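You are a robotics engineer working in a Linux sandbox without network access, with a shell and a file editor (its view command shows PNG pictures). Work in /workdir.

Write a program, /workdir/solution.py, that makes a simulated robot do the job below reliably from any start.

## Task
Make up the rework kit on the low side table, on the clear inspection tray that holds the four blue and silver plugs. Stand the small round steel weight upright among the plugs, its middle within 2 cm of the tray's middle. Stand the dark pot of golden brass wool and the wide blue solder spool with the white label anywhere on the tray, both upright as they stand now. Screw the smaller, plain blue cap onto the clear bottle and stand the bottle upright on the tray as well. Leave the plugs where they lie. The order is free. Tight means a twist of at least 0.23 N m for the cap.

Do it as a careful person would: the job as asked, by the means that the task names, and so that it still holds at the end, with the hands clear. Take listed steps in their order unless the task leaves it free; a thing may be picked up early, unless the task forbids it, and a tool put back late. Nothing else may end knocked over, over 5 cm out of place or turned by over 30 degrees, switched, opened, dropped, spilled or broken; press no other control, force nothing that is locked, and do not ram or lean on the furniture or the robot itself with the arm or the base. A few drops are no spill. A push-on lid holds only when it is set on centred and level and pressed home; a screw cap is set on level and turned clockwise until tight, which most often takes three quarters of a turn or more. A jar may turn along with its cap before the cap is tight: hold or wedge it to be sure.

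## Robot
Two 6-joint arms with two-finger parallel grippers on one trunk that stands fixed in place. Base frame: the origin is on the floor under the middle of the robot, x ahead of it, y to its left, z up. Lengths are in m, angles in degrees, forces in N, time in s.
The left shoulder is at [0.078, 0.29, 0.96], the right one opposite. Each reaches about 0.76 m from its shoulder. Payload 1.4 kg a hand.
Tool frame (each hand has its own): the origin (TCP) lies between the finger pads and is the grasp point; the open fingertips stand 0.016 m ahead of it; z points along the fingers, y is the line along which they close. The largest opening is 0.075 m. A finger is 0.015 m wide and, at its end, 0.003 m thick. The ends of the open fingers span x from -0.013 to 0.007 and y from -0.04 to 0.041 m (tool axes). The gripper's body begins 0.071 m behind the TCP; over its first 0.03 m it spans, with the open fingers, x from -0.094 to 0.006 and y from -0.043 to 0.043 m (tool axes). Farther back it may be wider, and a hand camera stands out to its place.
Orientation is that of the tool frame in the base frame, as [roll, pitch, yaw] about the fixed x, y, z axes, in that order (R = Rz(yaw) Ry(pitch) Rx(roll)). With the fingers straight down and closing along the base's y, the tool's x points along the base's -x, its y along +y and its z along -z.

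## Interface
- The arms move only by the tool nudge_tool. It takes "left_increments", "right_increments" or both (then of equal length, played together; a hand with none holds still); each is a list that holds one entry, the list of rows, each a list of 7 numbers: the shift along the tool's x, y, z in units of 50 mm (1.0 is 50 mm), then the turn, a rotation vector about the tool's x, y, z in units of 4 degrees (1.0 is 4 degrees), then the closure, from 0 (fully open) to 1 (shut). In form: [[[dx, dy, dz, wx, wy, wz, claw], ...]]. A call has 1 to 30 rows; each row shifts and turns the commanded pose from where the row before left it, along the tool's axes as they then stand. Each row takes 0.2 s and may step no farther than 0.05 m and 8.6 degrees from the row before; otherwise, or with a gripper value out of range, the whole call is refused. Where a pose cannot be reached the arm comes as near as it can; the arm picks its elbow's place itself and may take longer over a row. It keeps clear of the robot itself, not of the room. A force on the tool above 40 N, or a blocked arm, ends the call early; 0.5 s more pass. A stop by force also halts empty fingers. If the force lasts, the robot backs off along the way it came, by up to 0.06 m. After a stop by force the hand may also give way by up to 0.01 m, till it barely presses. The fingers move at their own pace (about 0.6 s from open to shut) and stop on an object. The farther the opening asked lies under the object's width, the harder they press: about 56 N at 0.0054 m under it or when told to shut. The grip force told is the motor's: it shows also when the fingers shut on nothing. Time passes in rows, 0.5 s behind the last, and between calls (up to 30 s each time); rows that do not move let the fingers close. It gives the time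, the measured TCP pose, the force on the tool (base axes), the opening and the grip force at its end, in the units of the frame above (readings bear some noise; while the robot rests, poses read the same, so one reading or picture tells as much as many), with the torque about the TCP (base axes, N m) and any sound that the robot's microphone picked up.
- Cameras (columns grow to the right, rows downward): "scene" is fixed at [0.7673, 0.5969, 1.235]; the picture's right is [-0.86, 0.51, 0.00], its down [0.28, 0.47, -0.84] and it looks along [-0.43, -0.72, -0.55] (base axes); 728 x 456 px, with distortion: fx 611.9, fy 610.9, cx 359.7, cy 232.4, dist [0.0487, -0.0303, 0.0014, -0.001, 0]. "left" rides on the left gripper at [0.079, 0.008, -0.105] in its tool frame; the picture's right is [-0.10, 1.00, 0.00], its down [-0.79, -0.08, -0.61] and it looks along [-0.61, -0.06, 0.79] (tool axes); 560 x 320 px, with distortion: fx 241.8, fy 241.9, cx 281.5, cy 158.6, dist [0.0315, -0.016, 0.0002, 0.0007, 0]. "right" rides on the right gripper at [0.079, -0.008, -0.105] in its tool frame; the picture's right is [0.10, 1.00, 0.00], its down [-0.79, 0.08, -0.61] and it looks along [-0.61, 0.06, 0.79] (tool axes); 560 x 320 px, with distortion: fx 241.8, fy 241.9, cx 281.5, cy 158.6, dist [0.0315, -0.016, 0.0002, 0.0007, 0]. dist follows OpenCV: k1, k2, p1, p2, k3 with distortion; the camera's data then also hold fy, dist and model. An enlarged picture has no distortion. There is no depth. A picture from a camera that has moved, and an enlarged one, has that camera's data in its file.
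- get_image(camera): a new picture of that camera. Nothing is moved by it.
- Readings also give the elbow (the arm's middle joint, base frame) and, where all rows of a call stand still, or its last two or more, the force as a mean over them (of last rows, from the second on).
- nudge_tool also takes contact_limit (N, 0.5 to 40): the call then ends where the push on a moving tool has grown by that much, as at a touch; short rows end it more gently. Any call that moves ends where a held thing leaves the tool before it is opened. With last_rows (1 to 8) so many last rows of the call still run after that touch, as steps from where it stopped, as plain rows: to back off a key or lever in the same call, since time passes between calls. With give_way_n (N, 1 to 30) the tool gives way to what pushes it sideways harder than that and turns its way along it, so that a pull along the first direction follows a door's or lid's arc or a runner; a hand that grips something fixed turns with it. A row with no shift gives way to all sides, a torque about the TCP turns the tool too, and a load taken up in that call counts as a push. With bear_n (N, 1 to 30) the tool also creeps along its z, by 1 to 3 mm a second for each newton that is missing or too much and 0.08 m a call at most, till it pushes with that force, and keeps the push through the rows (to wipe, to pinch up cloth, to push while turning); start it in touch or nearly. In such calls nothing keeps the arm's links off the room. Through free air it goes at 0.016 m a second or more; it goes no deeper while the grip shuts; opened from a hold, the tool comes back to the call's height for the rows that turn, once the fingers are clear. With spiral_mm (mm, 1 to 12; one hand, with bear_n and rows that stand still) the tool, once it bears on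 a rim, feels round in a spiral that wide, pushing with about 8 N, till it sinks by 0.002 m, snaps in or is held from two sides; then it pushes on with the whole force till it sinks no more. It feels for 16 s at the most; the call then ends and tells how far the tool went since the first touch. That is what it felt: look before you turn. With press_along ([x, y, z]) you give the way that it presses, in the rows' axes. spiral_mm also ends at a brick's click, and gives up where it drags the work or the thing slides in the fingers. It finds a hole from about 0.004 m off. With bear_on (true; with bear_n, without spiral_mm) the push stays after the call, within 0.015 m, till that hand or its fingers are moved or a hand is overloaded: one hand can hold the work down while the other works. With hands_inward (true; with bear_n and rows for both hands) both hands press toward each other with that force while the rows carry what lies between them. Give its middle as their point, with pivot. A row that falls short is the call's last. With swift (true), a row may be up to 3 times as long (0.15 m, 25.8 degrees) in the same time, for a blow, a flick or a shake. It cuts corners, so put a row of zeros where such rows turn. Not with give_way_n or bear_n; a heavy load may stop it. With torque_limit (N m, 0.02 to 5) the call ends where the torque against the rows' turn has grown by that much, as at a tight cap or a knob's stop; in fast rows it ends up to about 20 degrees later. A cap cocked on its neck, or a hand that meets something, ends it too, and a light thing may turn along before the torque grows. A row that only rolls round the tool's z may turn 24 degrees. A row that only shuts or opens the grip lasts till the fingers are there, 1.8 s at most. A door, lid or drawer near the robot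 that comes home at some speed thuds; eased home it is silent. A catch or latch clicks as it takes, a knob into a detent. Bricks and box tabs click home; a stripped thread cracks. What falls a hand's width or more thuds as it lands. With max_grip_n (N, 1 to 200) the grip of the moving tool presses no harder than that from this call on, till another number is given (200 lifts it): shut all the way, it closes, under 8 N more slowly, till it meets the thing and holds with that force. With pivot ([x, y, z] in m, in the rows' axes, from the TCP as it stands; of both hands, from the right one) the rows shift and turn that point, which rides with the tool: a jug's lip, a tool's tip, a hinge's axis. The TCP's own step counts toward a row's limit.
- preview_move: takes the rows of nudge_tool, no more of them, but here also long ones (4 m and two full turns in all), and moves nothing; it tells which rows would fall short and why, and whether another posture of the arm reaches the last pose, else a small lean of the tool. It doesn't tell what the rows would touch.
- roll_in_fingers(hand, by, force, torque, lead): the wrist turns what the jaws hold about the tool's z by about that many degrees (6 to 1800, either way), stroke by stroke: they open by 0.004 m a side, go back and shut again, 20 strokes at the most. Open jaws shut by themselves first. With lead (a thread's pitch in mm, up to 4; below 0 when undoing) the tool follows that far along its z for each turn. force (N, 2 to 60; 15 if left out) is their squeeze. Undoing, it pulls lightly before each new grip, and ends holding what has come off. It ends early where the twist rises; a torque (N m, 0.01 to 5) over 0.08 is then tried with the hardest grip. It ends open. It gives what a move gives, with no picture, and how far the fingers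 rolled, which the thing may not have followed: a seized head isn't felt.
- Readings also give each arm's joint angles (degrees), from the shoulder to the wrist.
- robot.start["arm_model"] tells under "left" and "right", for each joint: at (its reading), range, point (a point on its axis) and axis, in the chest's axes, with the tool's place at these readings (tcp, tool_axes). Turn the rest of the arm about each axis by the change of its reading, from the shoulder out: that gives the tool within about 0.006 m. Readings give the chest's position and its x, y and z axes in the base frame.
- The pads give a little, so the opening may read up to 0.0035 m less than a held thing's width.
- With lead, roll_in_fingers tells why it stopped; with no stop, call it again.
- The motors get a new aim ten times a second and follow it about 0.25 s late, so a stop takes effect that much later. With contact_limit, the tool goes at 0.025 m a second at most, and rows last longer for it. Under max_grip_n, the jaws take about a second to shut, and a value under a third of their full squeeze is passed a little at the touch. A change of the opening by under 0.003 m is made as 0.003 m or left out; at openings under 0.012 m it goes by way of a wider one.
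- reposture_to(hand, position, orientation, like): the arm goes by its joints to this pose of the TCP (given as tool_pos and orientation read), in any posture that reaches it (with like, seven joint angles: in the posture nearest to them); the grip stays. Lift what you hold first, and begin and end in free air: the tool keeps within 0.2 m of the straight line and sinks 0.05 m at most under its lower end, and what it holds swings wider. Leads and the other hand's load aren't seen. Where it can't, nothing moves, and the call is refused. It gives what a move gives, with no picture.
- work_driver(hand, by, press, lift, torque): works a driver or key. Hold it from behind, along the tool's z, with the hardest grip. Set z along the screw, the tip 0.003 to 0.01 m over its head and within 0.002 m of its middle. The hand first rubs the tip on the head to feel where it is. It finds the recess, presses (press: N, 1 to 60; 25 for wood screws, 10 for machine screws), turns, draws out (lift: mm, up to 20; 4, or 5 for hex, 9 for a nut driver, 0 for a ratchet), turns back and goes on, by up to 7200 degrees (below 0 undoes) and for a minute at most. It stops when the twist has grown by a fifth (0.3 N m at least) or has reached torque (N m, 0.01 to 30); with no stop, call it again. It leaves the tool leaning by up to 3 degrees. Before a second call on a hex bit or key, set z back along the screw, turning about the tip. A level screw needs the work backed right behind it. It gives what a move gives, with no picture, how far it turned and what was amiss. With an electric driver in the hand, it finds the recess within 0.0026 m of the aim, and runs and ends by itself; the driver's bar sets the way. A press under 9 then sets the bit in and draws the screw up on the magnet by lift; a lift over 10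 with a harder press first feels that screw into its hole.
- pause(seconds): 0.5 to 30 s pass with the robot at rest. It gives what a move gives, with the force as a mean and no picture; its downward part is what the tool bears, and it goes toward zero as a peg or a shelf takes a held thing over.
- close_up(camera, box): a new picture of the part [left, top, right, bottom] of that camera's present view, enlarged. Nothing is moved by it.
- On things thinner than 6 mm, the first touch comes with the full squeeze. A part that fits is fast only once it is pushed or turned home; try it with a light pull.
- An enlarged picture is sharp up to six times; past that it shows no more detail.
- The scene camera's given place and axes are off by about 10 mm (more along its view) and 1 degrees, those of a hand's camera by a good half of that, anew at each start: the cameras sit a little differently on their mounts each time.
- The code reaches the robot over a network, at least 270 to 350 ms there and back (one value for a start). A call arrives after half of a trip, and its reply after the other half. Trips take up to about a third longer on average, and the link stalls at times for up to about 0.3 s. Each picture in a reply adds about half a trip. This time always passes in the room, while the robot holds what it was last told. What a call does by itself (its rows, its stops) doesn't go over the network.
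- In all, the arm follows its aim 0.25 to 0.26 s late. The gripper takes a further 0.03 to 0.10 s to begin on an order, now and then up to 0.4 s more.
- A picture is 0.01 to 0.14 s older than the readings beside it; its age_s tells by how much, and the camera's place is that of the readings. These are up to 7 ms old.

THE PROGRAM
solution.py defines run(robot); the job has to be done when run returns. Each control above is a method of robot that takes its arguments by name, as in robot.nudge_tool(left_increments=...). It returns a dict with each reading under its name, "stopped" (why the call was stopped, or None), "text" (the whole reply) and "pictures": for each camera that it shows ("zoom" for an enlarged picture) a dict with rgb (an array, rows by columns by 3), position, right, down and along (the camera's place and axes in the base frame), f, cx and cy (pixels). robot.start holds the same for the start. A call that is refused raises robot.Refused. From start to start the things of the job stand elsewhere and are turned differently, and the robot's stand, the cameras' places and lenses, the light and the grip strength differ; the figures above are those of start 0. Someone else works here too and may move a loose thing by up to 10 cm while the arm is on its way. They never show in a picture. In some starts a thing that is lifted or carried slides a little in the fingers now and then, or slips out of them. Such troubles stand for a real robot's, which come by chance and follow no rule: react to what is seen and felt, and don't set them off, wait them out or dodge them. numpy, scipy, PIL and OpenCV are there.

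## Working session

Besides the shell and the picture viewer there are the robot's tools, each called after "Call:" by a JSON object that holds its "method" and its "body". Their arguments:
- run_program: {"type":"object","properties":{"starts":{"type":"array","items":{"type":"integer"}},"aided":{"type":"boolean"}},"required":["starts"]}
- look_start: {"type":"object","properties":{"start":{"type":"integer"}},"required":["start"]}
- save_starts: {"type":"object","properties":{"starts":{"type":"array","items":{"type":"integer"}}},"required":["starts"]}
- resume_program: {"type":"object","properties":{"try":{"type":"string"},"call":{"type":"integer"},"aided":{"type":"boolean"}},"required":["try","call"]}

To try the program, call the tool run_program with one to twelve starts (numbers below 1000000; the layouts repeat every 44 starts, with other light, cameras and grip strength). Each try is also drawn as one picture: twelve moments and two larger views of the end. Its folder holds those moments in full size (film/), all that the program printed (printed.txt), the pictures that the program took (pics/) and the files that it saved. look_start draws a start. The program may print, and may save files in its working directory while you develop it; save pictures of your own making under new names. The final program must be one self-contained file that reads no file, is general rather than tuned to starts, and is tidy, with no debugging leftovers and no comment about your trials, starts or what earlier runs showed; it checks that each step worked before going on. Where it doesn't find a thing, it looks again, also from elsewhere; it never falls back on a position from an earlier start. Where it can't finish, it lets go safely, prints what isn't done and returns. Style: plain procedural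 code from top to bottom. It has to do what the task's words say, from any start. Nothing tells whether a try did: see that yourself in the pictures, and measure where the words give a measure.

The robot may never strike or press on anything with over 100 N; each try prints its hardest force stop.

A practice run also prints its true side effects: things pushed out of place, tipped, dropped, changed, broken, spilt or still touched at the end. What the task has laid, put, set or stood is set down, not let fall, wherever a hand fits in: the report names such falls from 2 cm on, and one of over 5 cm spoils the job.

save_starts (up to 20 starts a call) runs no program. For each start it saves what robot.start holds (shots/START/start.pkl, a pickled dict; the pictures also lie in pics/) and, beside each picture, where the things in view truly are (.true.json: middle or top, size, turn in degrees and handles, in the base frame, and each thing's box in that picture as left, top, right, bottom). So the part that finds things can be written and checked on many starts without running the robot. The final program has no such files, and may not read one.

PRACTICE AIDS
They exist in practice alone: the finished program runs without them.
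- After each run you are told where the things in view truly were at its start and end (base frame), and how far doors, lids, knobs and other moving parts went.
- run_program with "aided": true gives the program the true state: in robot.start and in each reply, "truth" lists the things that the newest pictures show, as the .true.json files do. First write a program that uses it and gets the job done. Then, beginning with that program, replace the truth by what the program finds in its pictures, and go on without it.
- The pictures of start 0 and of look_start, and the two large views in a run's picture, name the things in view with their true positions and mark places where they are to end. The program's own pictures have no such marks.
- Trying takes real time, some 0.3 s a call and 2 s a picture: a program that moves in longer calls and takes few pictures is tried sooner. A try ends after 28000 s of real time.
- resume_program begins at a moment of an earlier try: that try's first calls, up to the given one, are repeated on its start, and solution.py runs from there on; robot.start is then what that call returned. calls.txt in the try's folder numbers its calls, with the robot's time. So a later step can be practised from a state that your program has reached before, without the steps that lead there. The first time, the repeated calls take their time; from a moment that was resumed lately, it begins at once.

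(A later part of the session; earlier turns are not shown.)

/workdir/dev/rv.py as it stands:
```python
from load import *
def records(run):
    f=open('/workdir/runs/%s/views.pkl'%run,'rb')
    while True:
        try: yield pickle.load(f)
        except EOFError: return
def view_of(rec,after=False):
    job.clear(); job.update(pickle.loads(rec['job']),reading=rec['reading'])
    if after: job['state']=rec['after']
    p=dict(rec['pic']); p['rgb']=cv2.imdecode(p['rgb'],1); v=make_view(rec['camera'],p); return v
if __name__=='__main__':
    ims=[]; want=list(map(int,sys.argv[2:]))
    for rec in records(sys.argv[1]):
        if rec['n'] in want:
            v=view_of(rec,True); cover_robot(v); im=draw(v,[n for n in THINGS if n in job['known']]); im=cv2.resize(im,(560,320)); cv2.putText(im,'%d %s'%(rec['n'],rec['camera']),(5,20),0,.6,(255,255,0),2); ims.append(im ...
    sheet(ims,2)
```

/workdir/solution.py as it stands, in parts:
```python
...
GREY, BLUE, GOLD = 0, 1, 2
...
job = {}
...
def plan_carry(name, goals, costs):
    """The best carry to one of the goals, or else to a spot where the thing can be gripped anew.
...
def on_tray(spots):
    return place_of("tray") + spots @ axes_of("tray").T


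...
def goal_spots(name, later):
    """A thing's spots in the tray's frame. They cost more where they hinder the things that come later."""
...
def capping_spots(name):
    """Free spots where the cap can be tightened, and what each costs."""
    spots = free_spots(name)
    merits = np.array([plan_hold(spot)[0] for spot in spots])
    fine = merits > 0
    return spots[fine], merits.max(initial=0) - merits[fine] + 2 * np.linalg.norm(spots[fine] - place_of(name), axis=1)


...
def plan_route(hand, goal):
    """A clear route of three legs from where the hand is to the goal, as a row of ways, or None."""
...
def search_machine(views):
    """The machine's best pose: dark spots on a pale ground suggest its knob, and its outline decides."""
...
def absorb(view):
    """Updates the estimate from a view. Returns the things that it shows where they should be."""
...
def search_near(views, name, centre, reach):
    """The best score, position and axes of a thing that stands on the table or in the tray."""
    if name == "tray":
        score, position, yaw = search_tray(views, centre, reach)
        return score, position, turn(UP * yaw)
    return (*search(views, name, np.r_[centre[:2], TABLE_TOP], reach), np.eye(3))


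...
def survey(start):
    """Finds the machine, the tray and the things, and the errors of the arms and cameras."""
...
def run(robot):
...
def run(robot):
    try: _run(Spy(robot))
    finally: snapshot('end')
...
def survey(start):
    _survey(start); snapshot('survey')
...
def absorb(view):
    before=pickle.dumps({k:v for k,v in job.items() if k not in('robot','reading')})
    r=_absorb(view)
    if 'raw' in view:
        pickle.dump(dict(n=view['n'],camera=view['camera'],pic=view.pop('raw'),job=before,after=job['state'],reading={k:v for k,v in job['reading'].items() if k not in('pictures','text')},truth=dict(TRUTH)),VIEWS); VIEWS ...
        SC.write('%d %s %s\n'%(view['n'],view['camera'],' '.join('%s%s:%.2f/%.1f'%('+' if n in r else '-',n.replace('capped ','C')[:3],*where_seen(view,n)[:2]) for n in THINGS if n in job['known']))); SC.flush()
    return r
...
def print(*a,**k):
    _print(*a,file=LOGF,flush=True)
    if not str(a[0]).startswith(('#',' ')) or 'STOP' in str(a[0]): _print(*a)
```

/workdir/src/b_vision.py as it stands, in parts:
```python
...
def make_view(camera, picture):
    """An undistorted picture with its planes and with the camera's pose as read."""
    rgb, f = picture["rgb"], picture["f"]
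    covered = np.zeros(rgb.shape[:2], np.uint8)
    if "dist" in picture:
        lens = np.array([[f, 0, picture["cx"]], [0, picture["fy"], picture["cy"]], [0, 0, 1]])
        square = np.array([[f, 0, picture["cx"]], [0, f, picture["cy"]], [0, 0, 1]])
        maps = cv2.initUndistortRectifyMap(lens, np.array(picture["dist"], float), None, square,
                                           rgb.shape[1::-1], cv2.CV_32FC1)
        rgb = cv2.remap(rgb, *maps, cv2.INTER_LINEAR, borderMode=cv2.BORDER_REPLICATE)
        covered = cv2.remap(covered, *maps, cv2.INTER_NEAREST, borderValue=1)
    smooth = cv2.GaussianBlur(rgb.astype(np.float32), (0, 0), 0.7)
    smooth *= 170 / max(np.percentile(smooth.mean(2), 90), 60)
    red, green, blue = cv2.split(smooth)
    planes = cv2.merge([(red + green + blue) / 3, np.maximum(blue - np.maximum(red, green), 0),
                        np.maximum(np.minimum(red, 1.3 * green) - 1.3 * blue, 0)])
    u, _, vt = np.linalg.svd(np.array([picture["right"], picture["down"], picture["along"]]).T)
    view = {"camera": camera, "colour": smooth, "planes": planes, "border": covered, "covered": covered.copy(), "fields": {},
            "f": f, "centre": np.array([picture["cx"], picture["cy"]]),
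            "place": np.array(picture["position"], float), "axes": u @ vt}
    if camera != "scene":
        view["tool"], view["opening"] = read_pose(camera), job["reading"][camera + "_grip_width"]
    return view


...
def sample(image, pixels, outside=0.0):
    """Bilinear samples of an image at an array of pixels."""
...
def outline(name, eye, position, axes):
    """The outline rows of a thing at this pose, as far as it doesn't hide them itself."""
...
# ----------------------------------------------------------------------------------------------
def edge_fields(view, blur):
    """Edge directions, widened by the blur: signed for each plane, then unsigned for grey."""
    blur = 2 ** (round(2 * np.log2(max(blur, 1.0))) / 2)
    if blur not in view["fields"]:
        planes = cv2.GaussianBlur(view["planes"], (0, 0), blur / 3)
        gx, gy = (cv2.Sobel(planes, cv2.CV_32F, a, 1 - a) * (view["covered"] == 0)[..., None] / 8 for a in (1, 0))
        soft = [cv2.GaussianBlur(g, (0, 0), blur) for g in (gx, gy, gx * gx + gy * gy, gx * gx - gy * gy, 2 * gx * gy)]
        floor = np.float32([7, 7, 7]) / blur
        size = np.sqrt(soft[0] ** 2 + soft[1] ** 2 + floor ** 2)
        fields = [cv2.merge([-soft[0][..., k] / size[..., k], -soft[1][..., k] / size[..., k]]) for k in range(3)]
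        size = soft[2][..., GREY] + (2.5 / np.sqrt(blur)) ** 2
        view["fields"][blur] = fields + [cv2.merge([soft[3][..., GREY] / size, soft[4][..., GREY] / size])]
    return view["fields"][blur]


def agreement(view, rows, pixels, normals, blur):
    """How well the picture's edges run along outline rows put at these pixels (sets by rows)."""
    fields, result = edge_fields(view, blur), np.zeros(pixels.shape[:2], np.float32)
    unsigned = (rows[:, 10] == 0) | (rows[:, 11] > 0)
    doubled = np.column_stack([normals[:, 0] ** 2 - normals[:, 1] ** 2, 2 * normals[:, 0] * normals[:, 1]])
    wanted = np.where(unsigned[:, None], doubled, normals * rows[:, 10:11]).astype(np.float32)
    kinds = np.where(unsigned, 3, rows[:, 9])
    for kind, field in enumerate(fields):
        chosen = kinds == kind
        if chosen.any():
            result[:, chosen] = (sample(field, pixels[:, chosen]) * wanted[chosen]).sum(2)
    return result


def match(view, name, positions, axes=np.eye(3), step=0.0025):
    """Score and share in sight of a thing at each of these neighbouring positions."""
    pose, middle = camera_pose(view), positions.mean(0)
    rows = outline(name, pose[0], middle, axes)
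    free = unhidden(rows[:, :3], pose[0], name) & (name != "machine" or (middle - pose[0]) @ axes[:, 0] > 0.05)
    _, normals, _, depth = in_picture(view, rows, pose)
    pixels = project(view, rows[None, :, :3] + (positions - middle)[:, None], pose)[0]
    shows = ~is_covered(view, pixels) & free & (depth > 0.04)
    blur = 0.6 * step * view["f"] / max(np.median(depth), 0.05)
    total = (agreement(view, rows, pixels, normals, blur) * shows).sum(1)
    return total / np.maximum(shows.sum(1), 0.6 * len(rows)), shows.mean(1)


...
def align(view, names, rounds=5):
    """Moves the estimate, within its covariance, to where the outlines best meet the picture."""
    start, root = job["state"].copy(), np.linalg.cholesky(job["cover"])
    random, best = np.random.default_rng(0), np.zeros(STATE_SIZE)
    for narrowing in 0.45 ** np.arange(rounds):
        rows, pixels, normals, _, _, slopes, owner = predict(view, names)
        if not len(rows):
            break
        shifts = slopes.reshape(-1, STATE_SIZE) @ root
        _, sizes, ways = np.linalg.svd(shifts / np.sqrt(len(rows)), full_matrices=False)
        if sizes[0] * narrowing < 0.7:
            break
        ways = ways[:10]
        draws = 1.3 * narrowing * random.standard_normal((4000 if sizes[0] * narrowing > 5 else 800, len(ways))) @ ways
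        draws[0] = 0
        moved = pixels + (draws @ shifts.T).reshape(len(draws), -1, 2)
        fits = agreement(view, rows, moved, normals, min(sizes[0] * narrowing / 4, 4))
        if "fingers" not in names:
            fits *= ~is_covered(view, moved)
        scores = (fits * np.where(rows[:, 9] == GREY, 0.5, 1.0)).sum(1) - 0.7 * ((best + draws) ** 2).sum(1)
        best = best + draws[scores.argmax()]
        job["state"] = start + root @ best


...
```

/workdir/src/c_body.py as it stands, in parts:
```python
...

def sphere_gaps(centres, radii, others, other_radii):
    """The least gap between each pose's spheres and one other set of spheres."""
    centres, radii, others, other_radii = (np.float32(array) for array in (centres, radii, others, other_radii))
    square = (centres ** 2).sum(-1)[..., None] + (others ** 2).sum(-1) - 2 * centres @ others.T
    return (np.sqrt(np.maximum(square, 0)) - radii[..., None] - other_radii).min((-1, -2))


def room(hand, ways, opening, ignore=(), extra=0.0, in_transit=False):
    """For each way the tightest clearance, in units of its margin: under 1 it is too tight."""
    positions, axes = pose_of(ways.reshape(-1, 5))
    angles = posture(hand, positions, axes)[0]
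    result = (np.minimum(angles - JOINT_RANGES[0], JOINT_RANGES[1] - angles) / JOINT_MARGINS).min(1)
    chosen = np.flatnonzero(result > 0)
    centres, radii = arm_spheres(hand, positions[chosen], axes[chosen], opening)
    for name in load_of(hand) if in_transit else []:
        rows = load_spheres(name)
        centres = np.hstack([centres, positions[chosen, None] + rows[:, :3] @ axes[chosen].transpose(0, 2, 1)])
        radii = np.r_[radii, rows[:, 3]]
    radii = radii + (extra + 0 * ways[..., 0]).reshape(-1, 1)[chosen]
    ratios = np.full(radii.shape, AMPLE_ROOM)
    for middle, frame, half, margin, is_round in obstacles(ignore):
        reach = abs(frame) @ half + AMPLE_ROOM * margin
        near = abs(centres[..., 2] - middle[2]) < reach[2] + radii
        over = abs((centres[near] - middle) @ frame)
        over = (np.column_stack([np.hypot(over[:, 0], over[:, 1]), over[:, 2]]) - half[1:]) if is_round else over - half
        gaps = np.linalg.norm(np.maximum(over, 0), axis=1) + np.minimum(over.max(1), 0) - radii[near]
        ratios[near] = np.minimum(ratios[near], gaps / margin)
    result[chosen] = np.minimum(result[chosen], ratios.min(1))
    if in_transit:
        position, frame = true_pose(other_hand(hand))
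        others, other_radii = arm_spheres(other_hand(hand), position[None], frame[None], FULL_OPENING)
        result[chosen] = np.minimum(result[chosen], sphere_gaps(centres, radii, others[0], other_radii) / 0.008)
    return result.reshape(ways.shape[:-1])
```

View /workdir/runs/023_start16/film.png

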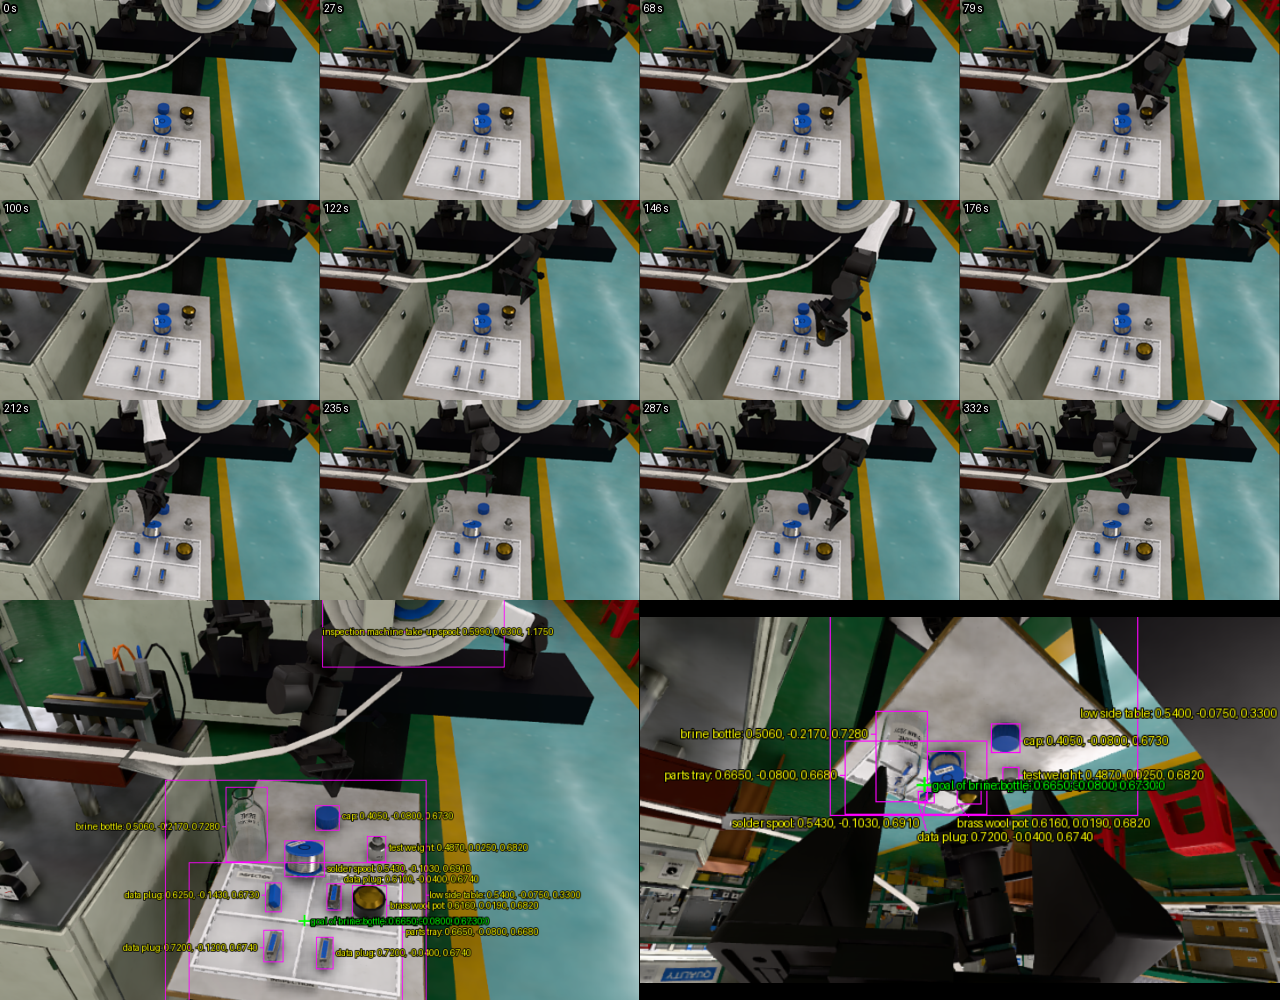

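```bash
cd /workdir && for s in 24 30; do echo == $s; cut -c1-150 runs/023_start$s/log.txt | grep -v "review() -> True" | grep -v "travel(.*910\. "; done; grep -c slipped runs/023*/log.txt
```

```text
== 24
#4-4 search_machine() -> 0.53 [ 467.2  214.2 1175. ] -46.4 9s 
#8-8 search_machine() -> 0.54 [ 459.5  209.9 1175. ] -45.0 12s 
#12-12 search_machine() -> 0.54 [ 461.5  209.5 1175. ] -45.1 20s 
#0-17 survey() -> None 80s cap[ 8 10  0] spo[ 7 11  0] pot[ 5 10  0] wei[7 8 0] bot[ 9 12  0] tra[ 2 13 -1]
#17-17 do_step(weight) -> False 1s 
#20-20 do_step(weight) -> False 1s 
#24-25 travel(left [449. -19. 737. -40.  51.]) -> True 0s 
#28-34 come_down(left pot [  0.   0.  23. -40.  51.]) -> True 1s 
#23-36 take_up(left pot [473. -39. 682. -40.  51.]) -> True 2s 
#36-37 travel(left [647. -53. 745.  -7.  57.]) -> True 0s 
#51 touch -0.9 8.9 pot est [ 28.2 -99.4   5.8] true [ 20.  -98.    7.5] F [-1.1, 1.3, 1.2]
#36-53 set_down(left pot tray) -> True 3s 
#23-53 do_step(pot) -> True 8s 
#59-61 travel(left [506. -70. 747. -40.  56.]) -> True 0s 
#64-71 come_down(left spool [  0.   0.  32. -40.  56.]) -> True 1s 
#58-73 take_up(left spool [531. -91. 692. -40.  56.]) -> True 2s 
#73-74 travel(left [587. 147. 739. -17.  55.]) -> True 1s 
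#87 touch 0.6 9.3 spool est [-27.9 103.8   5. ] true [-28. 104.   5.] F [-2.4, 1.0, 2.5]
#73-89 set_down(left spool tray) -> True 3s 
#58-89 do_step(spool) -> True 7s 
#94-95 travel(right [ 418. -156.  735.   21.   46.]) -> True 0s 
#98-103 come_down(right cap [ 0.  0. 21. 21. 46.]) -> True 1s 
#93-105 take_up(right cap [ 444. -146.  680.   21.   46.]) -> True 2s 
#105-106 travel(right [ 521. -229.  876.    8.   46.]) -> True 0s 
#119 peck -0.5 7.0 cap est [  3.6   1.4 135.5] true [  1.  -1. 136.] F [-3.2, -1.1, 4.5]
#130 peck -12.5 0.0 cap est [  1.   -2.  123.5] true [ -1.   0. 125.] F [-1.0, 0.8, 3.2]
#105-132 seat_cap(right) -> True 3s 
#93-132 do_step(cap) -> True 6s 
#138-140 travel(left [ 509. -202.  855.  -76.   66.]) -> True 0s 
#143-151 come_down(left cap [  0.   0.  21. -76.  66.]) -> True 1s 
#137-153 take_up(left cap [ 518. -237.  800.  -76.   66.]) -> True 2s 
#153-154 travel(left [ 519. -229.  873.  -49.   66.]) -> True 0s 
#170 peck -12.5 0.0 cap est [ -0.   -2.7 123.5] true [  3.  -3. 120.] F [-1.3, 2.2, -0.6]
#153-172 seat_cap(left) -> True 3s 
#137-172 do_step(cap) -> True 5s 
#179-181 travel(left [ 491. -197.  857.  -49.   61.]) -> True 0s 
#184-192 come_down(left cap [  0.   0.  21. -49.  61.]) -> True 1s 
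#178-194 take_up(left cap [ 514. -223.  802.  -49.   61.]) -> True 2s 
#194-195 travel(left [ 520. -231.  873.  -50.   61.]) -> True 0s 
The bottle has moved.
#195-198 review() -> False s:cst l:c r:pstw 2s cap[11 10  2] spo[ 2 11  0] pot[ 6 12 -1] wei[6 7 0] bot[-55  30 -72] tra[ 3 11 -1]
#198-199 travel(left [ 454. -210.  872.  -53.   60.]) -> True 0s 
The bottle is no longer where it was.
#199-202 review() -> False s:cstw l:c r:stw 2s cap[12  8  3] spo[ 2 11  0] pot[ 6 12 -1] wei[6 7 0] tra[ 3 11 -1]
#194-202 seat_cap(left) -> False 5s 
#178-202 do_step(cap) -> False 7s 
#202-202 set_down(left cap) -> False 0s 
#210-211 travel(right [ 390. -224.  896.   13.    0.]) -> True 0s 
#213-214 travel(left [ 377. -112.  871.  -53.   15.]) -> True 0s 
== 30
#4-4 search_machine() -> 0.63 [ 673.6   89.4 1175. ] -89.3 10s 
#0-9 survey() -> None 27s cap[-4  3  0] spo[-4  3  0] pot[-5  2  0] wei[-4  3  0] bot[-4  4  0] tra[-6  3  0]
#10-11 travel(right [370. -33. 737.  40.  51.]) -> True 0s 
#14-18 come_down(right weight [ 0.  0. 23. 40. 51.]) -> True 1s 
#9-20 take_up(right weight [394. -13. 682.  40.  51.]) -> True 2s 
#20-21 travel(right [ 655. -121.  748.  -24.   51.]) -> True 1s 
#34 touch 0.4 8.6 weight est [ 3.4  0.4 10.4] true [ 0.  1. 10.] F [-7.9, -2.8, 2.9]
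#20-36 set_down(right weight tray) -> True 2s 
#9-36 do_step(weight) -> True 5s 
#43-44 travel(left [470.  35. 737. -33.  46.]) -> True 0s 
#47-54 come_down(left pot [  0.   0.  23. -33.  46.]) -> True 1s 
#42-56 take_up(left pot [494.  19. 682. -33.  46.]) -> True 2s 
#56-57 travel(left [602. -21. 741. -55.  45.]) -> True 0s 
#68 touch 1.3 9.1 pot est [-46.4  95.3   4.8] true [-48.   97.    4.5] F [-11.4, 5.7, 4.3]
#56-70 set_down(left pot tray) -> True 2s 
#42-70 do_step(pot) -> True 6s 
#76-77 travel(right [ 469. -124.  747.  -41.   56.]) -> True 1s 
#80-88 come_down(right spool [  0.   0.  32. -41.  56.]) -> True 1s 
#75-90 take_up(right spool [ 495. -145.  692.  -41.   56.]) -> True 2s 
#90-91 travel(right [ 603. -218.  724.  -24.   56.]) -> True 1s 
#104 touch 0.5 8.9 spool est [-44.9 -96.7   4.9] true [ -46. -100.    5.] F [-3.5, -1.8, 3.4]
#90-106 set_down(right spool tray) -> True 3s 
#75-106 do_step(spool) -> True 6s 
#111-112 travel(right [ 396. -120.  736.   28.    0.]) -> True 0s 
#115-120 come_down(right cap [ 0.  0. 21. 28.  0.]) -> True 1s 
#110-122 take_up(right cap [ 396. -120.  681.   28.    0.]) -> True 2s 
#122-123 travel(right [ 451. -256.  870.   -2.    0.]) -> True 0s 
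#137 peck -0.4 7.9 cap est [ -1.2   0.5 135.6] true [ -2.   0. 136.] F [1.3, -0.3, 5.2]
#147 peck -1.1 8.2 cap est [  0.6   0.3 134.9] true [ -2.   0. 136.] F [3.3, -1.0, 6.9]
#156 peck -0.8 9.0 cap est [ -0.1  -0.8 135.2] true [ -2.   0. 136.] F [-2.9, 0.0, 4.9]
#165 peck 0.1 8.6 cap est [  3.2   0.7 136.1] true [  1.   1. 137.] F [6.6, 0.0, 6.1]
#174 peck -0.6 8.4 cap est [  1.1   0.1 135.4] true [ -1.   2. 136.] F [4.4, 0.7, 5.5]
#184 peck -0.8 7.2 cap est [  2.7  -0.5 135.2] true [  0.   2. 136.] F [3.2, -0.1, 5.3]
#193 peck -0.9 7.9 cap est [ -0.1   2.9 135.1] true [ -3.   4. 136.] F [2.0, -1.1, 4.5]
#201 peck -0.6 8.0 cap est [  2.5  -1.1 135.4] true [ -1.   3. 137.] F [0.8, 0.3, 2.9]
#213 peck -0.4 8.5 cap est [  3.1   1.1 135.6] true [  0.   2. 136.] F [0.5, -0.8, 6.1]
#221 peck -1.4 7.4 cap est [ -0.8   1.6 134.7] true [ -4.   4. 136.] F [2.6, -0.7, 4.4]
#230 peck -0.6 6.6 cap est [  2.3  -2.5 135.4] true [ -1.   1. 136.] F [-4.8, -0.2, 4.0]
#239 peck -0.4 8.0 cap est [  1.9   2.  135.6] true [ -1.   4. 137.] F [-2.4, -0.2, 3.6]
#250 peck -1.0 9.0 cap est [ -1.5  -0.6 135. ] true [ -3.   1. 136.] F [1.4, 0.3, 5.7]
#259 peck 0.1 8.7 cap est [  6.4  -1.1 136.1] true [  4.   2. 137.] F [-2.4, 1.0, 5.8]
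#122-260 seat_cap(right) -> False 12s 
#110-260 do_step(cap) -> False 14s 
#260-261 travel(right [ 458. -141.  735.   21.    1.]) -> True 0s 
#274 touch 0.4 8.3 cap est [  9.8 115.3   0.5] true [  8. 116.   0.] F [-4.4, -2.0, 5.1]
#260-276 set_down(right cap) -> True 3s 
#282-283 travel(right [ 458. -141.  736.   21.    0.]) -> True 0s 
#286-292 come_down(right cap [ 0.  0. 21. 21.  0.]) -> True 1s 
#281-294 take_up(right cap [ 458. -141.  681.   21.    0.]) -> True 2s 
#294-295 travel(right [ 451. -256.  875.   -2.    0.]) -> True 0s 
#312 peck -15.0 0.0 cap est [ -0.7   0.7 121. ] true [ -1.   0. 120.] F [-7.1, -1.4, 0.5]
#294-314 seat_cap(right) -> True 2s 
#281-314 do_step(cap) -> True 4s 
#320-322 travel(left [ 447. -255.  772.  -13.   80.]) -> True 0s 
#319-325 tighten() -> False 2s 
#319-325 do_step(cap) -> False 2s 
The capped bottle is no longer where it was.
#327-330 review() -> False s:pstw l:sw r: 1s spo[-4  3  0] pot[-4  3  0] wei[-5  3 -1] tra[-5  4 -1]
#335-336 travel(right [ 387. -263.  896.    6.    0.]) -> True 0s 
#338-339 travel(left [319. -69. 874. -55.  30.]) -> True 0s 
#341-342 travel(right [ 277. -239.  874.  -37.   30.]) -> True 0s 
#343-344 travel(left [413. -75. 874. -47.  30.]) -> True 0s 
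#346-347 travel(right [ 374. -163.  896.   23.    0.]) -> True 0s 
#349-351 travel(left [ 280. -166.  871.  -65.   15.]) -> True 0s 
Not done: ['cap']
runs/023_start1/log.txt:0
runs/023_start15/log.txt:0
runs/023_start16/log.txt:2
runs/023_start19/log.txt:0
runs/023_start20/log.txt:0
runs/023_start24/log.txt:0
runs/023_start3/log.txt:0
runs/023_start30/log.txt:0
runs/023_start32/log.txt:0
runs/023_start37/log.txt:0
runs/023_start4/log.txt:0
runs/023_start6/log.txt:0
```

View /workdir/runs/023_start24/film.png

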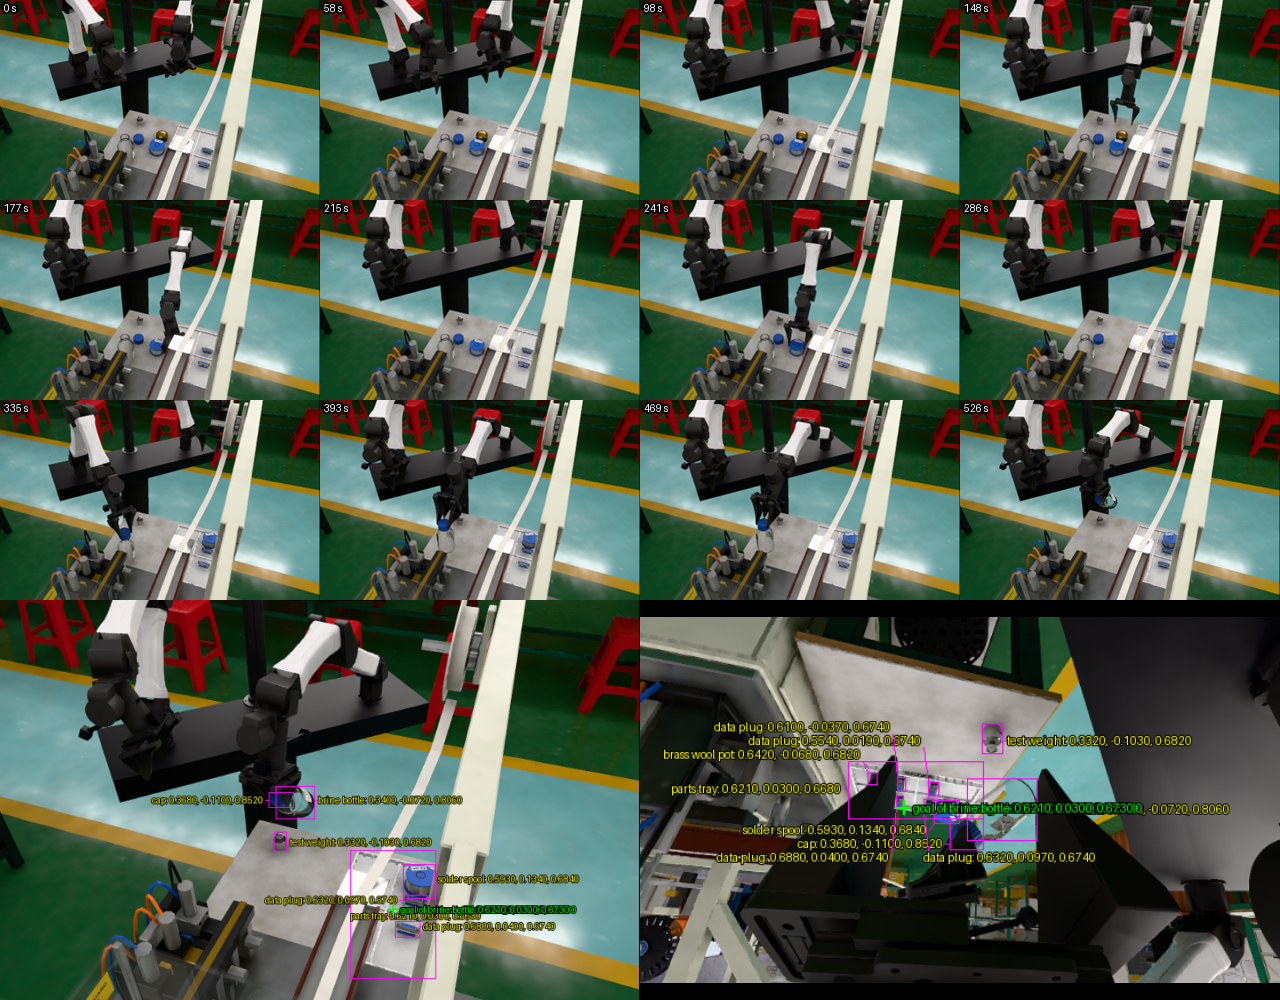

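View /workdir/runs/023_start30/film.png

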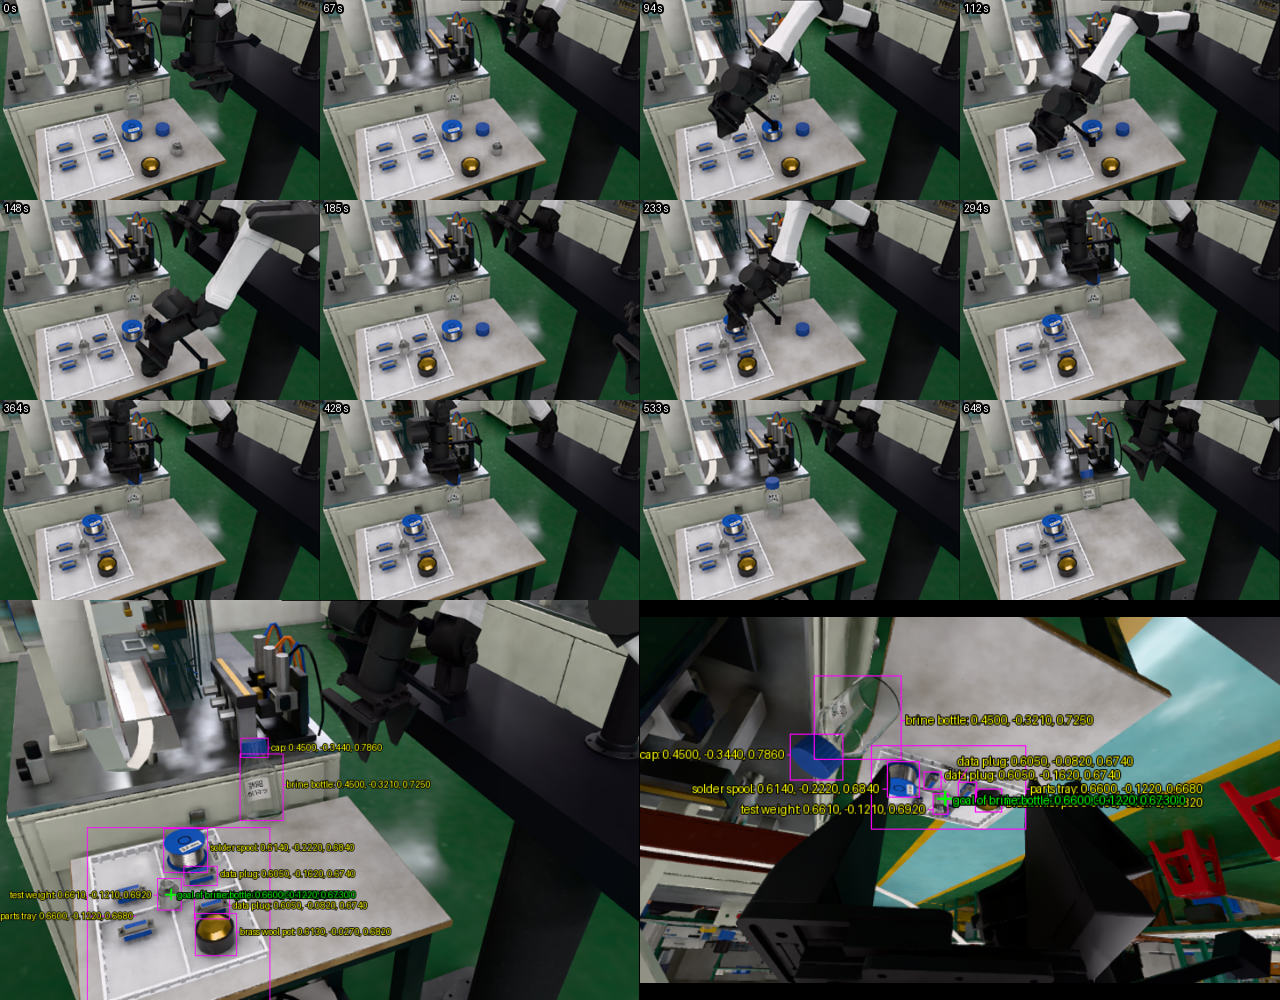

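```bash
cd /workdir && cp -r src bak/src_2025 && grep -n '"colour"' src/*.py; grep -l spiral dev/*.py runs/*/solution.py | head; python - <<'E'
import re
p='src/b_vision.py'; s=open(p).read()
old=s[s.index('def edge_fields'):s.index('def match(')]
new='''def edge_fields(view, blur):
    """Edge directions in thousandths, widened by the blur: signed for each plane, then unsigned for grey."""
    blur = 2 ** (round(2 * np.log2(max(blur, 1.0))) / 2)
    scale = min(1.415 / blur, 1.0)
    if blur not in view["fields"]:
        planes = cv2.GaussianBlur(view["planes"], (0, 0), blur / 3)
        gx, gy = (cv2.Sobel(planes, cv2.CV_32F, a, 1 - a) * (view["covered"] == 0)[..., None] / 8 for a in (1, 0))
        x, y = gx[..., GREY], gy[..., GREY]
        gx, gy, squares = (cv2.GaussianBlur(cv2.resize(image, None, fx=scale, fy=scale, interpolation=cv2.INTER_AREA),
                                            (0, 0), blur * scale)
                           for image in (gx, gy, cv2.merge([x * x + y * y, x * x - y * y, 2 * x * y])))
        size = np.sqrt(gx ** 2 + gy ** 2 + (7 / blur) ** 2)
        fields = [-np.dstack([gx[..., k], gy[..., k]]) / size[..., k, None] for k in (GREY, BLUE, GOLD)]
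        fields.append(squares[..., 1:] / (squares[..., :1] + 6.25 / blur))
        view["fields"][blur] = [np.int16(1000 * field) for field in fields]
    return view["fields"][blur], scale


def agreement(view, rows, pixels, normals, blur):
    """How well the picture's edges run along outline rows put at these pixels (sets by rows)."""
    (fields, scale), result = edge_fields(view, blur), np.zeros(pixels.shape[:2], np.float32)
    unsigned = (rows[:, 10] == 0) | (rows[:, 11] > 0)
    doubled = np.column_stack([normals[:, 0] ** 2 - normals[:, 1] ** 2, 2 * normals[:, 0] * normals[:, 1]])
    wanted = np.float32(np.where(unsigned[:, None], doubled, normals * rows[:, 10:11]) / 1000)
    kinds = np.where(unsigned, 3, rows[:, 9])
    for kind, field in enumerate(fields):
        chosen = kinds == kind
        if chosen.any():
            values = sample(field, (pixels[:, chosen] + 0.5) * scale - 0.5)
            result[:, chosen] = values[..., 0] * wanted[chosen, 0] + values[..., 1] * wanted[chosen, 1]
    return result


'''
s=s.replace(old,new)
s=s.replace('''    view = {"camera": camera, "colour": smooth, "planes": planes, "border": covered, "covered": covered.copy(), "fields": {},''','''    view = {"camera": camera, "planes": planes, "border": covered, "covered": covered.copy(), "fields": {},''')
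s=s.replace('''    rows = outline(name, pose[0], middle, axes)
    free = unhidden''','''    rows = outline(name, pose[0], middle, axes)
    if not len(rows):
        return np.zeros((2, len(positions)))
    free = unhidden''')
s=s.replace('''        moved = pixels + (draws @ shifts.T).reshape(len(draws), -1, 2)
''','''        moved = np.float32(pixels) + (np.float32(draws) @ np.float32(shifts.T)).reshape(len(draws), -1, 2)
''')
open(p,'w').write(s)
p='src/c_body.py'; s=open(p).read()
old=s[s.index('def sphere_gaps'):s.index('def room(')]
new='''def sphere_gaps(centres, radii, others, other_radii):
    """The least gap between each pose's spheres and one other set of spheres."""
    gaps, radii = np.full(len(centres), np.inf), radii + np.zeros(centres.shape[:2])
    near = (abs(centres - np.clip(centres, others.min(0), others.max(0))).max(2) < radii + 0.07).any(1)
    centres, radii, others, other_radii = (np.float32(a) for a in (centres[near], radii[near], others, other_radii))
    square = (centres ** 2).sum(-1)[..., None] + (others ** 2).sum(-1) - 2 * centres @ others.T
    gaps[near] = (np.sqrt(np.maximum(square, 0)) - radii[..., None] - other_radii).min((-1, -2))
    return gaps


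'''
s=s.replace(old,new)
open(p,'w').write(s)
E
sed -n '/^def room/,$p' src/c_body.py | head -5; cd dev; cat > prof.py <<'E'
from rv import *
import cProfile,pstats
recs=list(records('023_start6'))[:6]
views=[]
for r in recs[:5]:
    v=view_of(r); absorb(v); views.append(v)
job.update(pickle.load(open('/workdir/runs/023_start6/survey.pkl','rb')))
def f():
    print(search_machine(views))
    print(search_near(views,'tray',np.array([.55,0,.66]),.3)[:2])
    print(search_near(views,'bottle',np.array([.55,0,.66]),.36)[:2])
    g=goal_spots('pot',['spool','capped bottle'])
    plan_carry('pot',on_tray(g[0]),g[1])
    capping_spots('bottle')
    plan_route('left',np.array([.4,0,.75,-50,40]))
cProfile.run('f()','/tmp/prof'); pstats.Stats('/tmp/prof').sort_stats('cumtime').print_stats(28)
E
OMP_NUM_THREADS=1 OPENBLAS_NUM_THREADS=1 python prof.py | cut -c1-140 | grep -v "^$"
```

```text
src/b_vision.py:23:    view = {"camera": camera, "colour": smooth, "planes": planes, "border": covered, "covered": covered.copy(), "fields": {},
dev/x2.py
runs/010_start0/solution.py
def room(hand, ways, opening, ignore=(), extra=0.0, in_transit=False):
    """For each way the tightest clearance, in units of its margin: under 1 it is too tight."""
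    positions, axes = pose_of(ways.reshape(-1, 5))
    angles = posture(hand, positions, axes)[0]
    result = (np.minimum(angles - JOINT_RANGES[0], JOINT_RANGES[1] - angles) / JOINT_MARGINS).min(1)
(np.float64(0.8562058084818407), array([ 0.68, -0.37,  0.  ]), np.float64(-0.7599066721758783))
(np.float64(0.7586402439670505), array([0.62, 0.03, 0.66]))
(np.float64(0.49994025372594675), array([ 0.51, -0.28,  0.66]))
Sun Dec 27 20:19:58 2026    /tmp/prof
         15988410 function calls (15756073 primitive calls) in 23.953 seconds
   Ordered by: cumulative time
   List reduced from 301 to 28 due to restriction <28>
   ncalls  tottime  percall  cumtime  percall filename:lineno(function)
        1    0.000    0.000   23.953   23.953 {built-in method builtins.exec}
        1    0.000    0.000   23.953   23.953 <string>:1(<module>)
        1    0.000    0.000   23.953   23.953 /workdir/dev/prof.py:8(f)
     1406    0.041    0.000   17.839    0.013 /tmp/all.py:525(joint_scores)
     7030    0.704    0.000   17.784    0.003 /tmp/all.py:510(match)
        1    0.045    0.045   10.075   10.075 /tmp/all.py:1215(search_machine)
        2    0.000    0.000    9.436    4.718 /tmp/all.py:1320(search_near)
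        1    0.331    0.331    5.730    5.730 /tmp/all.py:1188(search_tray)
     7040    0.137    0.000    5.075    0.001 /tmp/all.py:248(camera_pose)
     7030    0.454    0.000    4.423    0.001 /tmp/all.py:427(unhidden)
     5636    0.519    0.000    4.306    0.001 /tmp/all.py:212(arm_error)
      351    1.382    0.004    3.707    0.011 /tmp/all.py:762(room)
        1    0.003    0.003    3.706    3.706 /tmp/all.py:536(search)
      116    0.005    0.000    3.417    0.029 /tmp/all.py:816(column_room)
    63270    1.800    0.000    2.889    0.000 /tmp/all.py:385(behind_drum)
   693578    2.802    0.000    2.802    0.000 {method 'reduce' of 'numpy.ufunc' objects}
     7030    0.044    0.000    2.702    0.000 /tmp/all.py:406(outline)
       52    0.002    0.000    2.645    0.051 /tmp/all.py:825(best_ways)
       50    0.001    0.000    2.589    0.052 /tmp/all.py:834(set_down_merits)
    28575    2.264    0.000    2.269    0.000 /tmp/all.py:293(project)
        1    0.000    0.000    2.164    2.164 /tmp/all.py:936(goal_spots)
        4    0.001    0.000    2.163    0.541 /tmp/all.py:923(worth_left)
    64953    0.425    0.000    2.151    0.000 /tmp/all.py:315(straight)
     7030    0.912    0.000    2.136    0.000 /tmp/all.py:495(agreement)
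     6978    0.398    0.000    1.583    0.000 /tmp/all.py:109(posture)
        1    0.000    0.000    1.480    1.480 /tmp/all.py:976(capping_spots)
```

```bash
cd /workdir && cat dev/x2.py; cat runs/010_start0/printed.txt | cut -c1-260 | tail -40; ls dev
```

```text
def shot(tag=''):
    job['robot'].close_up(camera='scene',box=[280,120,420,260]); c,b=TRUTH['cap'],TRUTH['bottle']
    r=job['reading']
    print(tag,'cap',c['centre'],c['yaw'],c['tilt'],'bot',b['centre'][:2],b['yaw'],b['tilt'],'| tcp',r['right_tool_pos'],r['right_joint angles'][-1],'F',r['right_contact_force'],'M',r['right_moment'][2],r['stopped'])
def run(robot):
    begin(robot)
    order('nudge_tool',right_increments=[[[0]*6+[1]]*3],bear_n=10,spiral_mm=4); shot('spiral'); print(job['reading']['text'][-400:])
    for s in range(5):
        for k in range(3):
            order('nudge_tool',right_increments=[[[0,0,0,0,0,1.25,1]]*6],bear_n=25,max_grip_n=45); shot()
        order('nudge_tool',right_increments=[[[0]*6+[1]]*2],bear_n=2); shot('ease')
        order('nudge_tool',right_increments=[[[0]*6+[.1]]*2])
        order('nudge_tool',right_increments=[[[0,0,0,0,0,-3.75,.1]]*6]); shot('back')
        order('nudge_tool',right_increments=[[[0]*6+[1]]*2]); shot('shut')
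spiral cap [0.384, -0.111, 0.799] 74.0 11 bot [0.383, -0.112] -158.0 0 | tcp [0.3873, -0.106, 0.8075] -1.6 F [0.2, 0.5, 0.4] M -0.03 stopped in row 3 (right hand): it sank and bears again, or is held from two sides; the commanded pose is now the measured one
right_elbow: [0.225, -0.204, 1.161]
right joints allow a turn about the tool's z of: [120.0, -120.0]
the right tool went since the first touch: [0.0017, 0.0008, -0.0108]
chest position: [0.0002, 0.0001, 0.9599]
chest axes: [[1.0, 0.0, 0.0], [0.0, 1.0, 0.0], [0.0, 0.0, 1.0]]
stopped in row 3 (right hand): it sank and bears again, or is held from two sides; the commanded pose is now the measured one
 cap [0.386, -0.1, 0.797] 46.0 10 bot [0.385, -0.1] 174.0 0 | tcp [0.39, -0.0992, 0.8045] 24.5 F [-4.3, -0.4, 13.8] M 0.11 None
 cap [0.397, -0.088, 0.796] 15.0 9 bot [0.396, -0.087] 144.0 0 | tcp [0.399, -0.0899, 0.8029] 52.4 F [-0.4, 0.7, 22.8] M 0.13 None
 cap [0.41, -0.078, 0.796] -15.0 9 bot [0.411, -0.077] 115.0 0 | tcp [0.4087, -0.0806, 0.8025] 81.1 F [-0.3, -0.8, 23.3] M 0.12 None
ease cap [0.41, -0.078, 0.796] -15.0 8 bot [0.411, -0.077] 115.0 0 | tcp [0.4085, -0.0806, 0.8033] 81.2 F [2.7, 0.6, 15.6] M 0.14 None
back cap [0.343, -0.093, 0.793] 0.0 0 bot [0.343, -0.093] 130.0 0 | tcp [0.3929, -0.1032, 0.7649] -1.2 F [0.1, -0.6, 1.4] M -0.09 None
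shut cap [0.343, -0.094, 0.793] 0.0 0 bot [0.343, -0.094] 130.0 0 | tcp [0.39, -0.1042, 0.7639] -1.3 F [-1.3, -1.6, 1.4] M -0.03 None
 cap [0.343, -0.094, 0.793] 0.0 0 bot [0.343, -0.094] 130.0 0 | tcp [0.3909, -0.1006, 0.7301] 25.4 F [0.4, -0.1, 2.5] M 0.05 None
 cap [0.343, -0.094, 0.793] 0.0 0 bot [0.343, -0.094] 130.0 0 | tcp [0.3917, -0.0993, 0.6941] 52.9 F [-1.0, -0.4, 1.9] M 0.05 None
 cap [0.37, -0.065, 0.796] -27.0 15 bot [0.354, -0.071] 104.0 15 | tcp [0.4175, -0.0765, 0.686] 82.7 F [-0.8, -0.7, 13.5] M 0.11 None
ease cap [0.37, -0.065, 0.796] -27.0 15 bot [0.354, -0.071] 104.0 15 | tcp [0.417, -0.0764, 0.6862] 82.9 F [3.2, 1.3, 9.9] M 0.05 None
back cap [0.359, -0.136, 0.793] 63.0 0 bot [0.358, -0.136] -168.0 0 | tcp [0.386, -0.0943, 0.6858] 0.6 F [-2.7, 1.6, 13.8] M -0.17 None
shut cap [0.358, -0.136, 0.793] 63.0 0 bot [0.358, -0.136] -168.0 0 | tcp [0.386, -0.0953, 0.6858] 0.5 F [-1.9, 1.0, 13.0] M -0.11 None
 cap [0.353, -0.117, 0.795] 35.0 8 bot [0.352, -0.125] -180.0 8 | tcp [0.3925, -0.0898, 0.6848] 25.4 F [-0.5, -0.9, 21.4] M 0.2 None
 cap [0.353, -0.117, 0.795] 35.0 8 bot [0.591, -0.301] -67.0 92 | tcp [0.4016, -0.07, 0.6747] 53.3 F [0.6, -0.9, 22.5] M 0.08 None
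 cap [0.353, -0.117, 0.795] 35.0 8 bot [0.652, -0.457] -24.0 90 | tcp [0.4045, -0.0677, 0.6755] 81.0 F [-2.1, -2.4, 27.1] M 0.04 None
ease cap [0.353, -0.117, 0.795] 35.0 8 bot [0.638, -0.451] -24.0 90 | tcp [0.4038, -0.0679, 0.6766] 81.3 F [0.8, 0.2, 18.6] M 0.06 None
back cap [0.353, -0.117, 0.795] 35.0 8 bot [0.638, -0.451] -24.0 90 | tcp [0.3911, -0.0528, 0.6797] 2.5 F [-2.3, 6.1, 18.0] M -0.13 None
shut cap [0.353, -0.117, 0.795] 35.0 8 bot [0.638, -0.451] -24.0 90 | tcp [0.4056, -0.0783, 0.6744] -0.2 F [-1.7, 1.4, 18.9] M -0.04 None
 cap [0.353, -0.117, 0.795] 35.0 8 bot [0.638, -0.451] -24.0 90 | tcp [0.4075, -0.0815, 0.6739] 25.5 F [-2.7, -1.9, 24.6] M 0.13 None
 cap [0.353, -0.117, 0.795] 35.0 8 bot [0.638, -0.451] -24.0 90 | tcp [0.4079, -0.0792, 0.6744] 52.6 F [-0.7, -2.0, 26.0] M 0.08 None
 cap [0.353, -0.117, 0.795] 35.0 8 bot [0.638, -0.451] -24.0 90 | tcp [0.4106, -0.0765, 0.6752] 81.2 F [-1.7, -4.1, 27.9] M 0.11 None
ease cap [0.353, -0.117, 0.795] 35.0 8 bot [0.638, -0.451] -24.0 90 | tcp [0.4105, -0.0768, 0.6765] 81.5 F [2.0, -1.2, 17.2] M 0.12 None
back cap [0.353, -0.117, 0.795] 35.0 8 bot [0.638, -0.451] -24.0 90 | tcp [0.3966, -0.0548, 0.6787] 2.1 F [-7.2, 2.6, 19.3] M -0.1 None
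shut cap [0.353, -0.117, 0.795] 35.0 8 bot [0.638, -0.451] -24.0 90 | tcp [0.4116, -0.0795, 0.6746] -0.3 F [-2.0, 0.1, 18.8] M 0.0 None
 cap [0.353, -0.117, 0.795] 35.0 8 bot [0.638, -0.451] -24.0 90 | tcp [0.4125, -0.0812, 0.6739] 25.6 F [-1.6, -2.2, 23.9] M 0.14 None
 cap [0.353, -0.117, 0.795] 35.0 8 bot [0.638, -0.451] -24.0 90 | tcp [0.413, -0.0822, 0.6738] 52.6 F [-3.0, -4.1, 27.7] M 0.05 None
 cap [0.353, -0.117, 0.795] 35.0 8 bot [0.638, -0.451] -24.0 90 | tcp [0.4157, -0.0797, 0.675] 81.2 F [-2.0, -3.7, 28.6] M 0.02 None
ease cap [0.353, -0.117, 0.795] 35.0 8 bot [0.638, -0.451] -24.0 90 | tcp [0.4156, -0.0798, 0.6762] 81.5 F [1.0, -1.9, 19.1] M 0.07 None
back cap [0.353, -0.117, 0.795] 35.0 8 bot [0.638, -0.451] -24.0 90 | tcp [0.4019, -0.0559, 0.6788] 1.4 F [-4.3, 3.7, 17.6] M -0.14 None
shut cap [0.353, -0.117, 0.795] 35.0 8 bot [0.638, -0.451] -24.0 90 | tcp [0.4159, -0.0795, 0.6745] -0.4 F [-1.0, 1.3, 16.8] M -0.03 None
build.sh
cal1.pkl
cal1.py
cal2.py
dbg.py
fing.py
fit0.py
kin.py
load.py
log.sh
m1.pkl
m1.py
m2.py
m3.py
m4.py
m5.py
m6.py
m7.py
m8.py
mem.py
p1.py
p2.py
p3.py
p4.py
p5.py
p6.py
pl.py
play.py
prof.py
rv.py
t1.py
t2.py
t3.py
t4.py
u.py
x1.py
x2.py
x3.py
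x4.py
x5.py
x6.py
```

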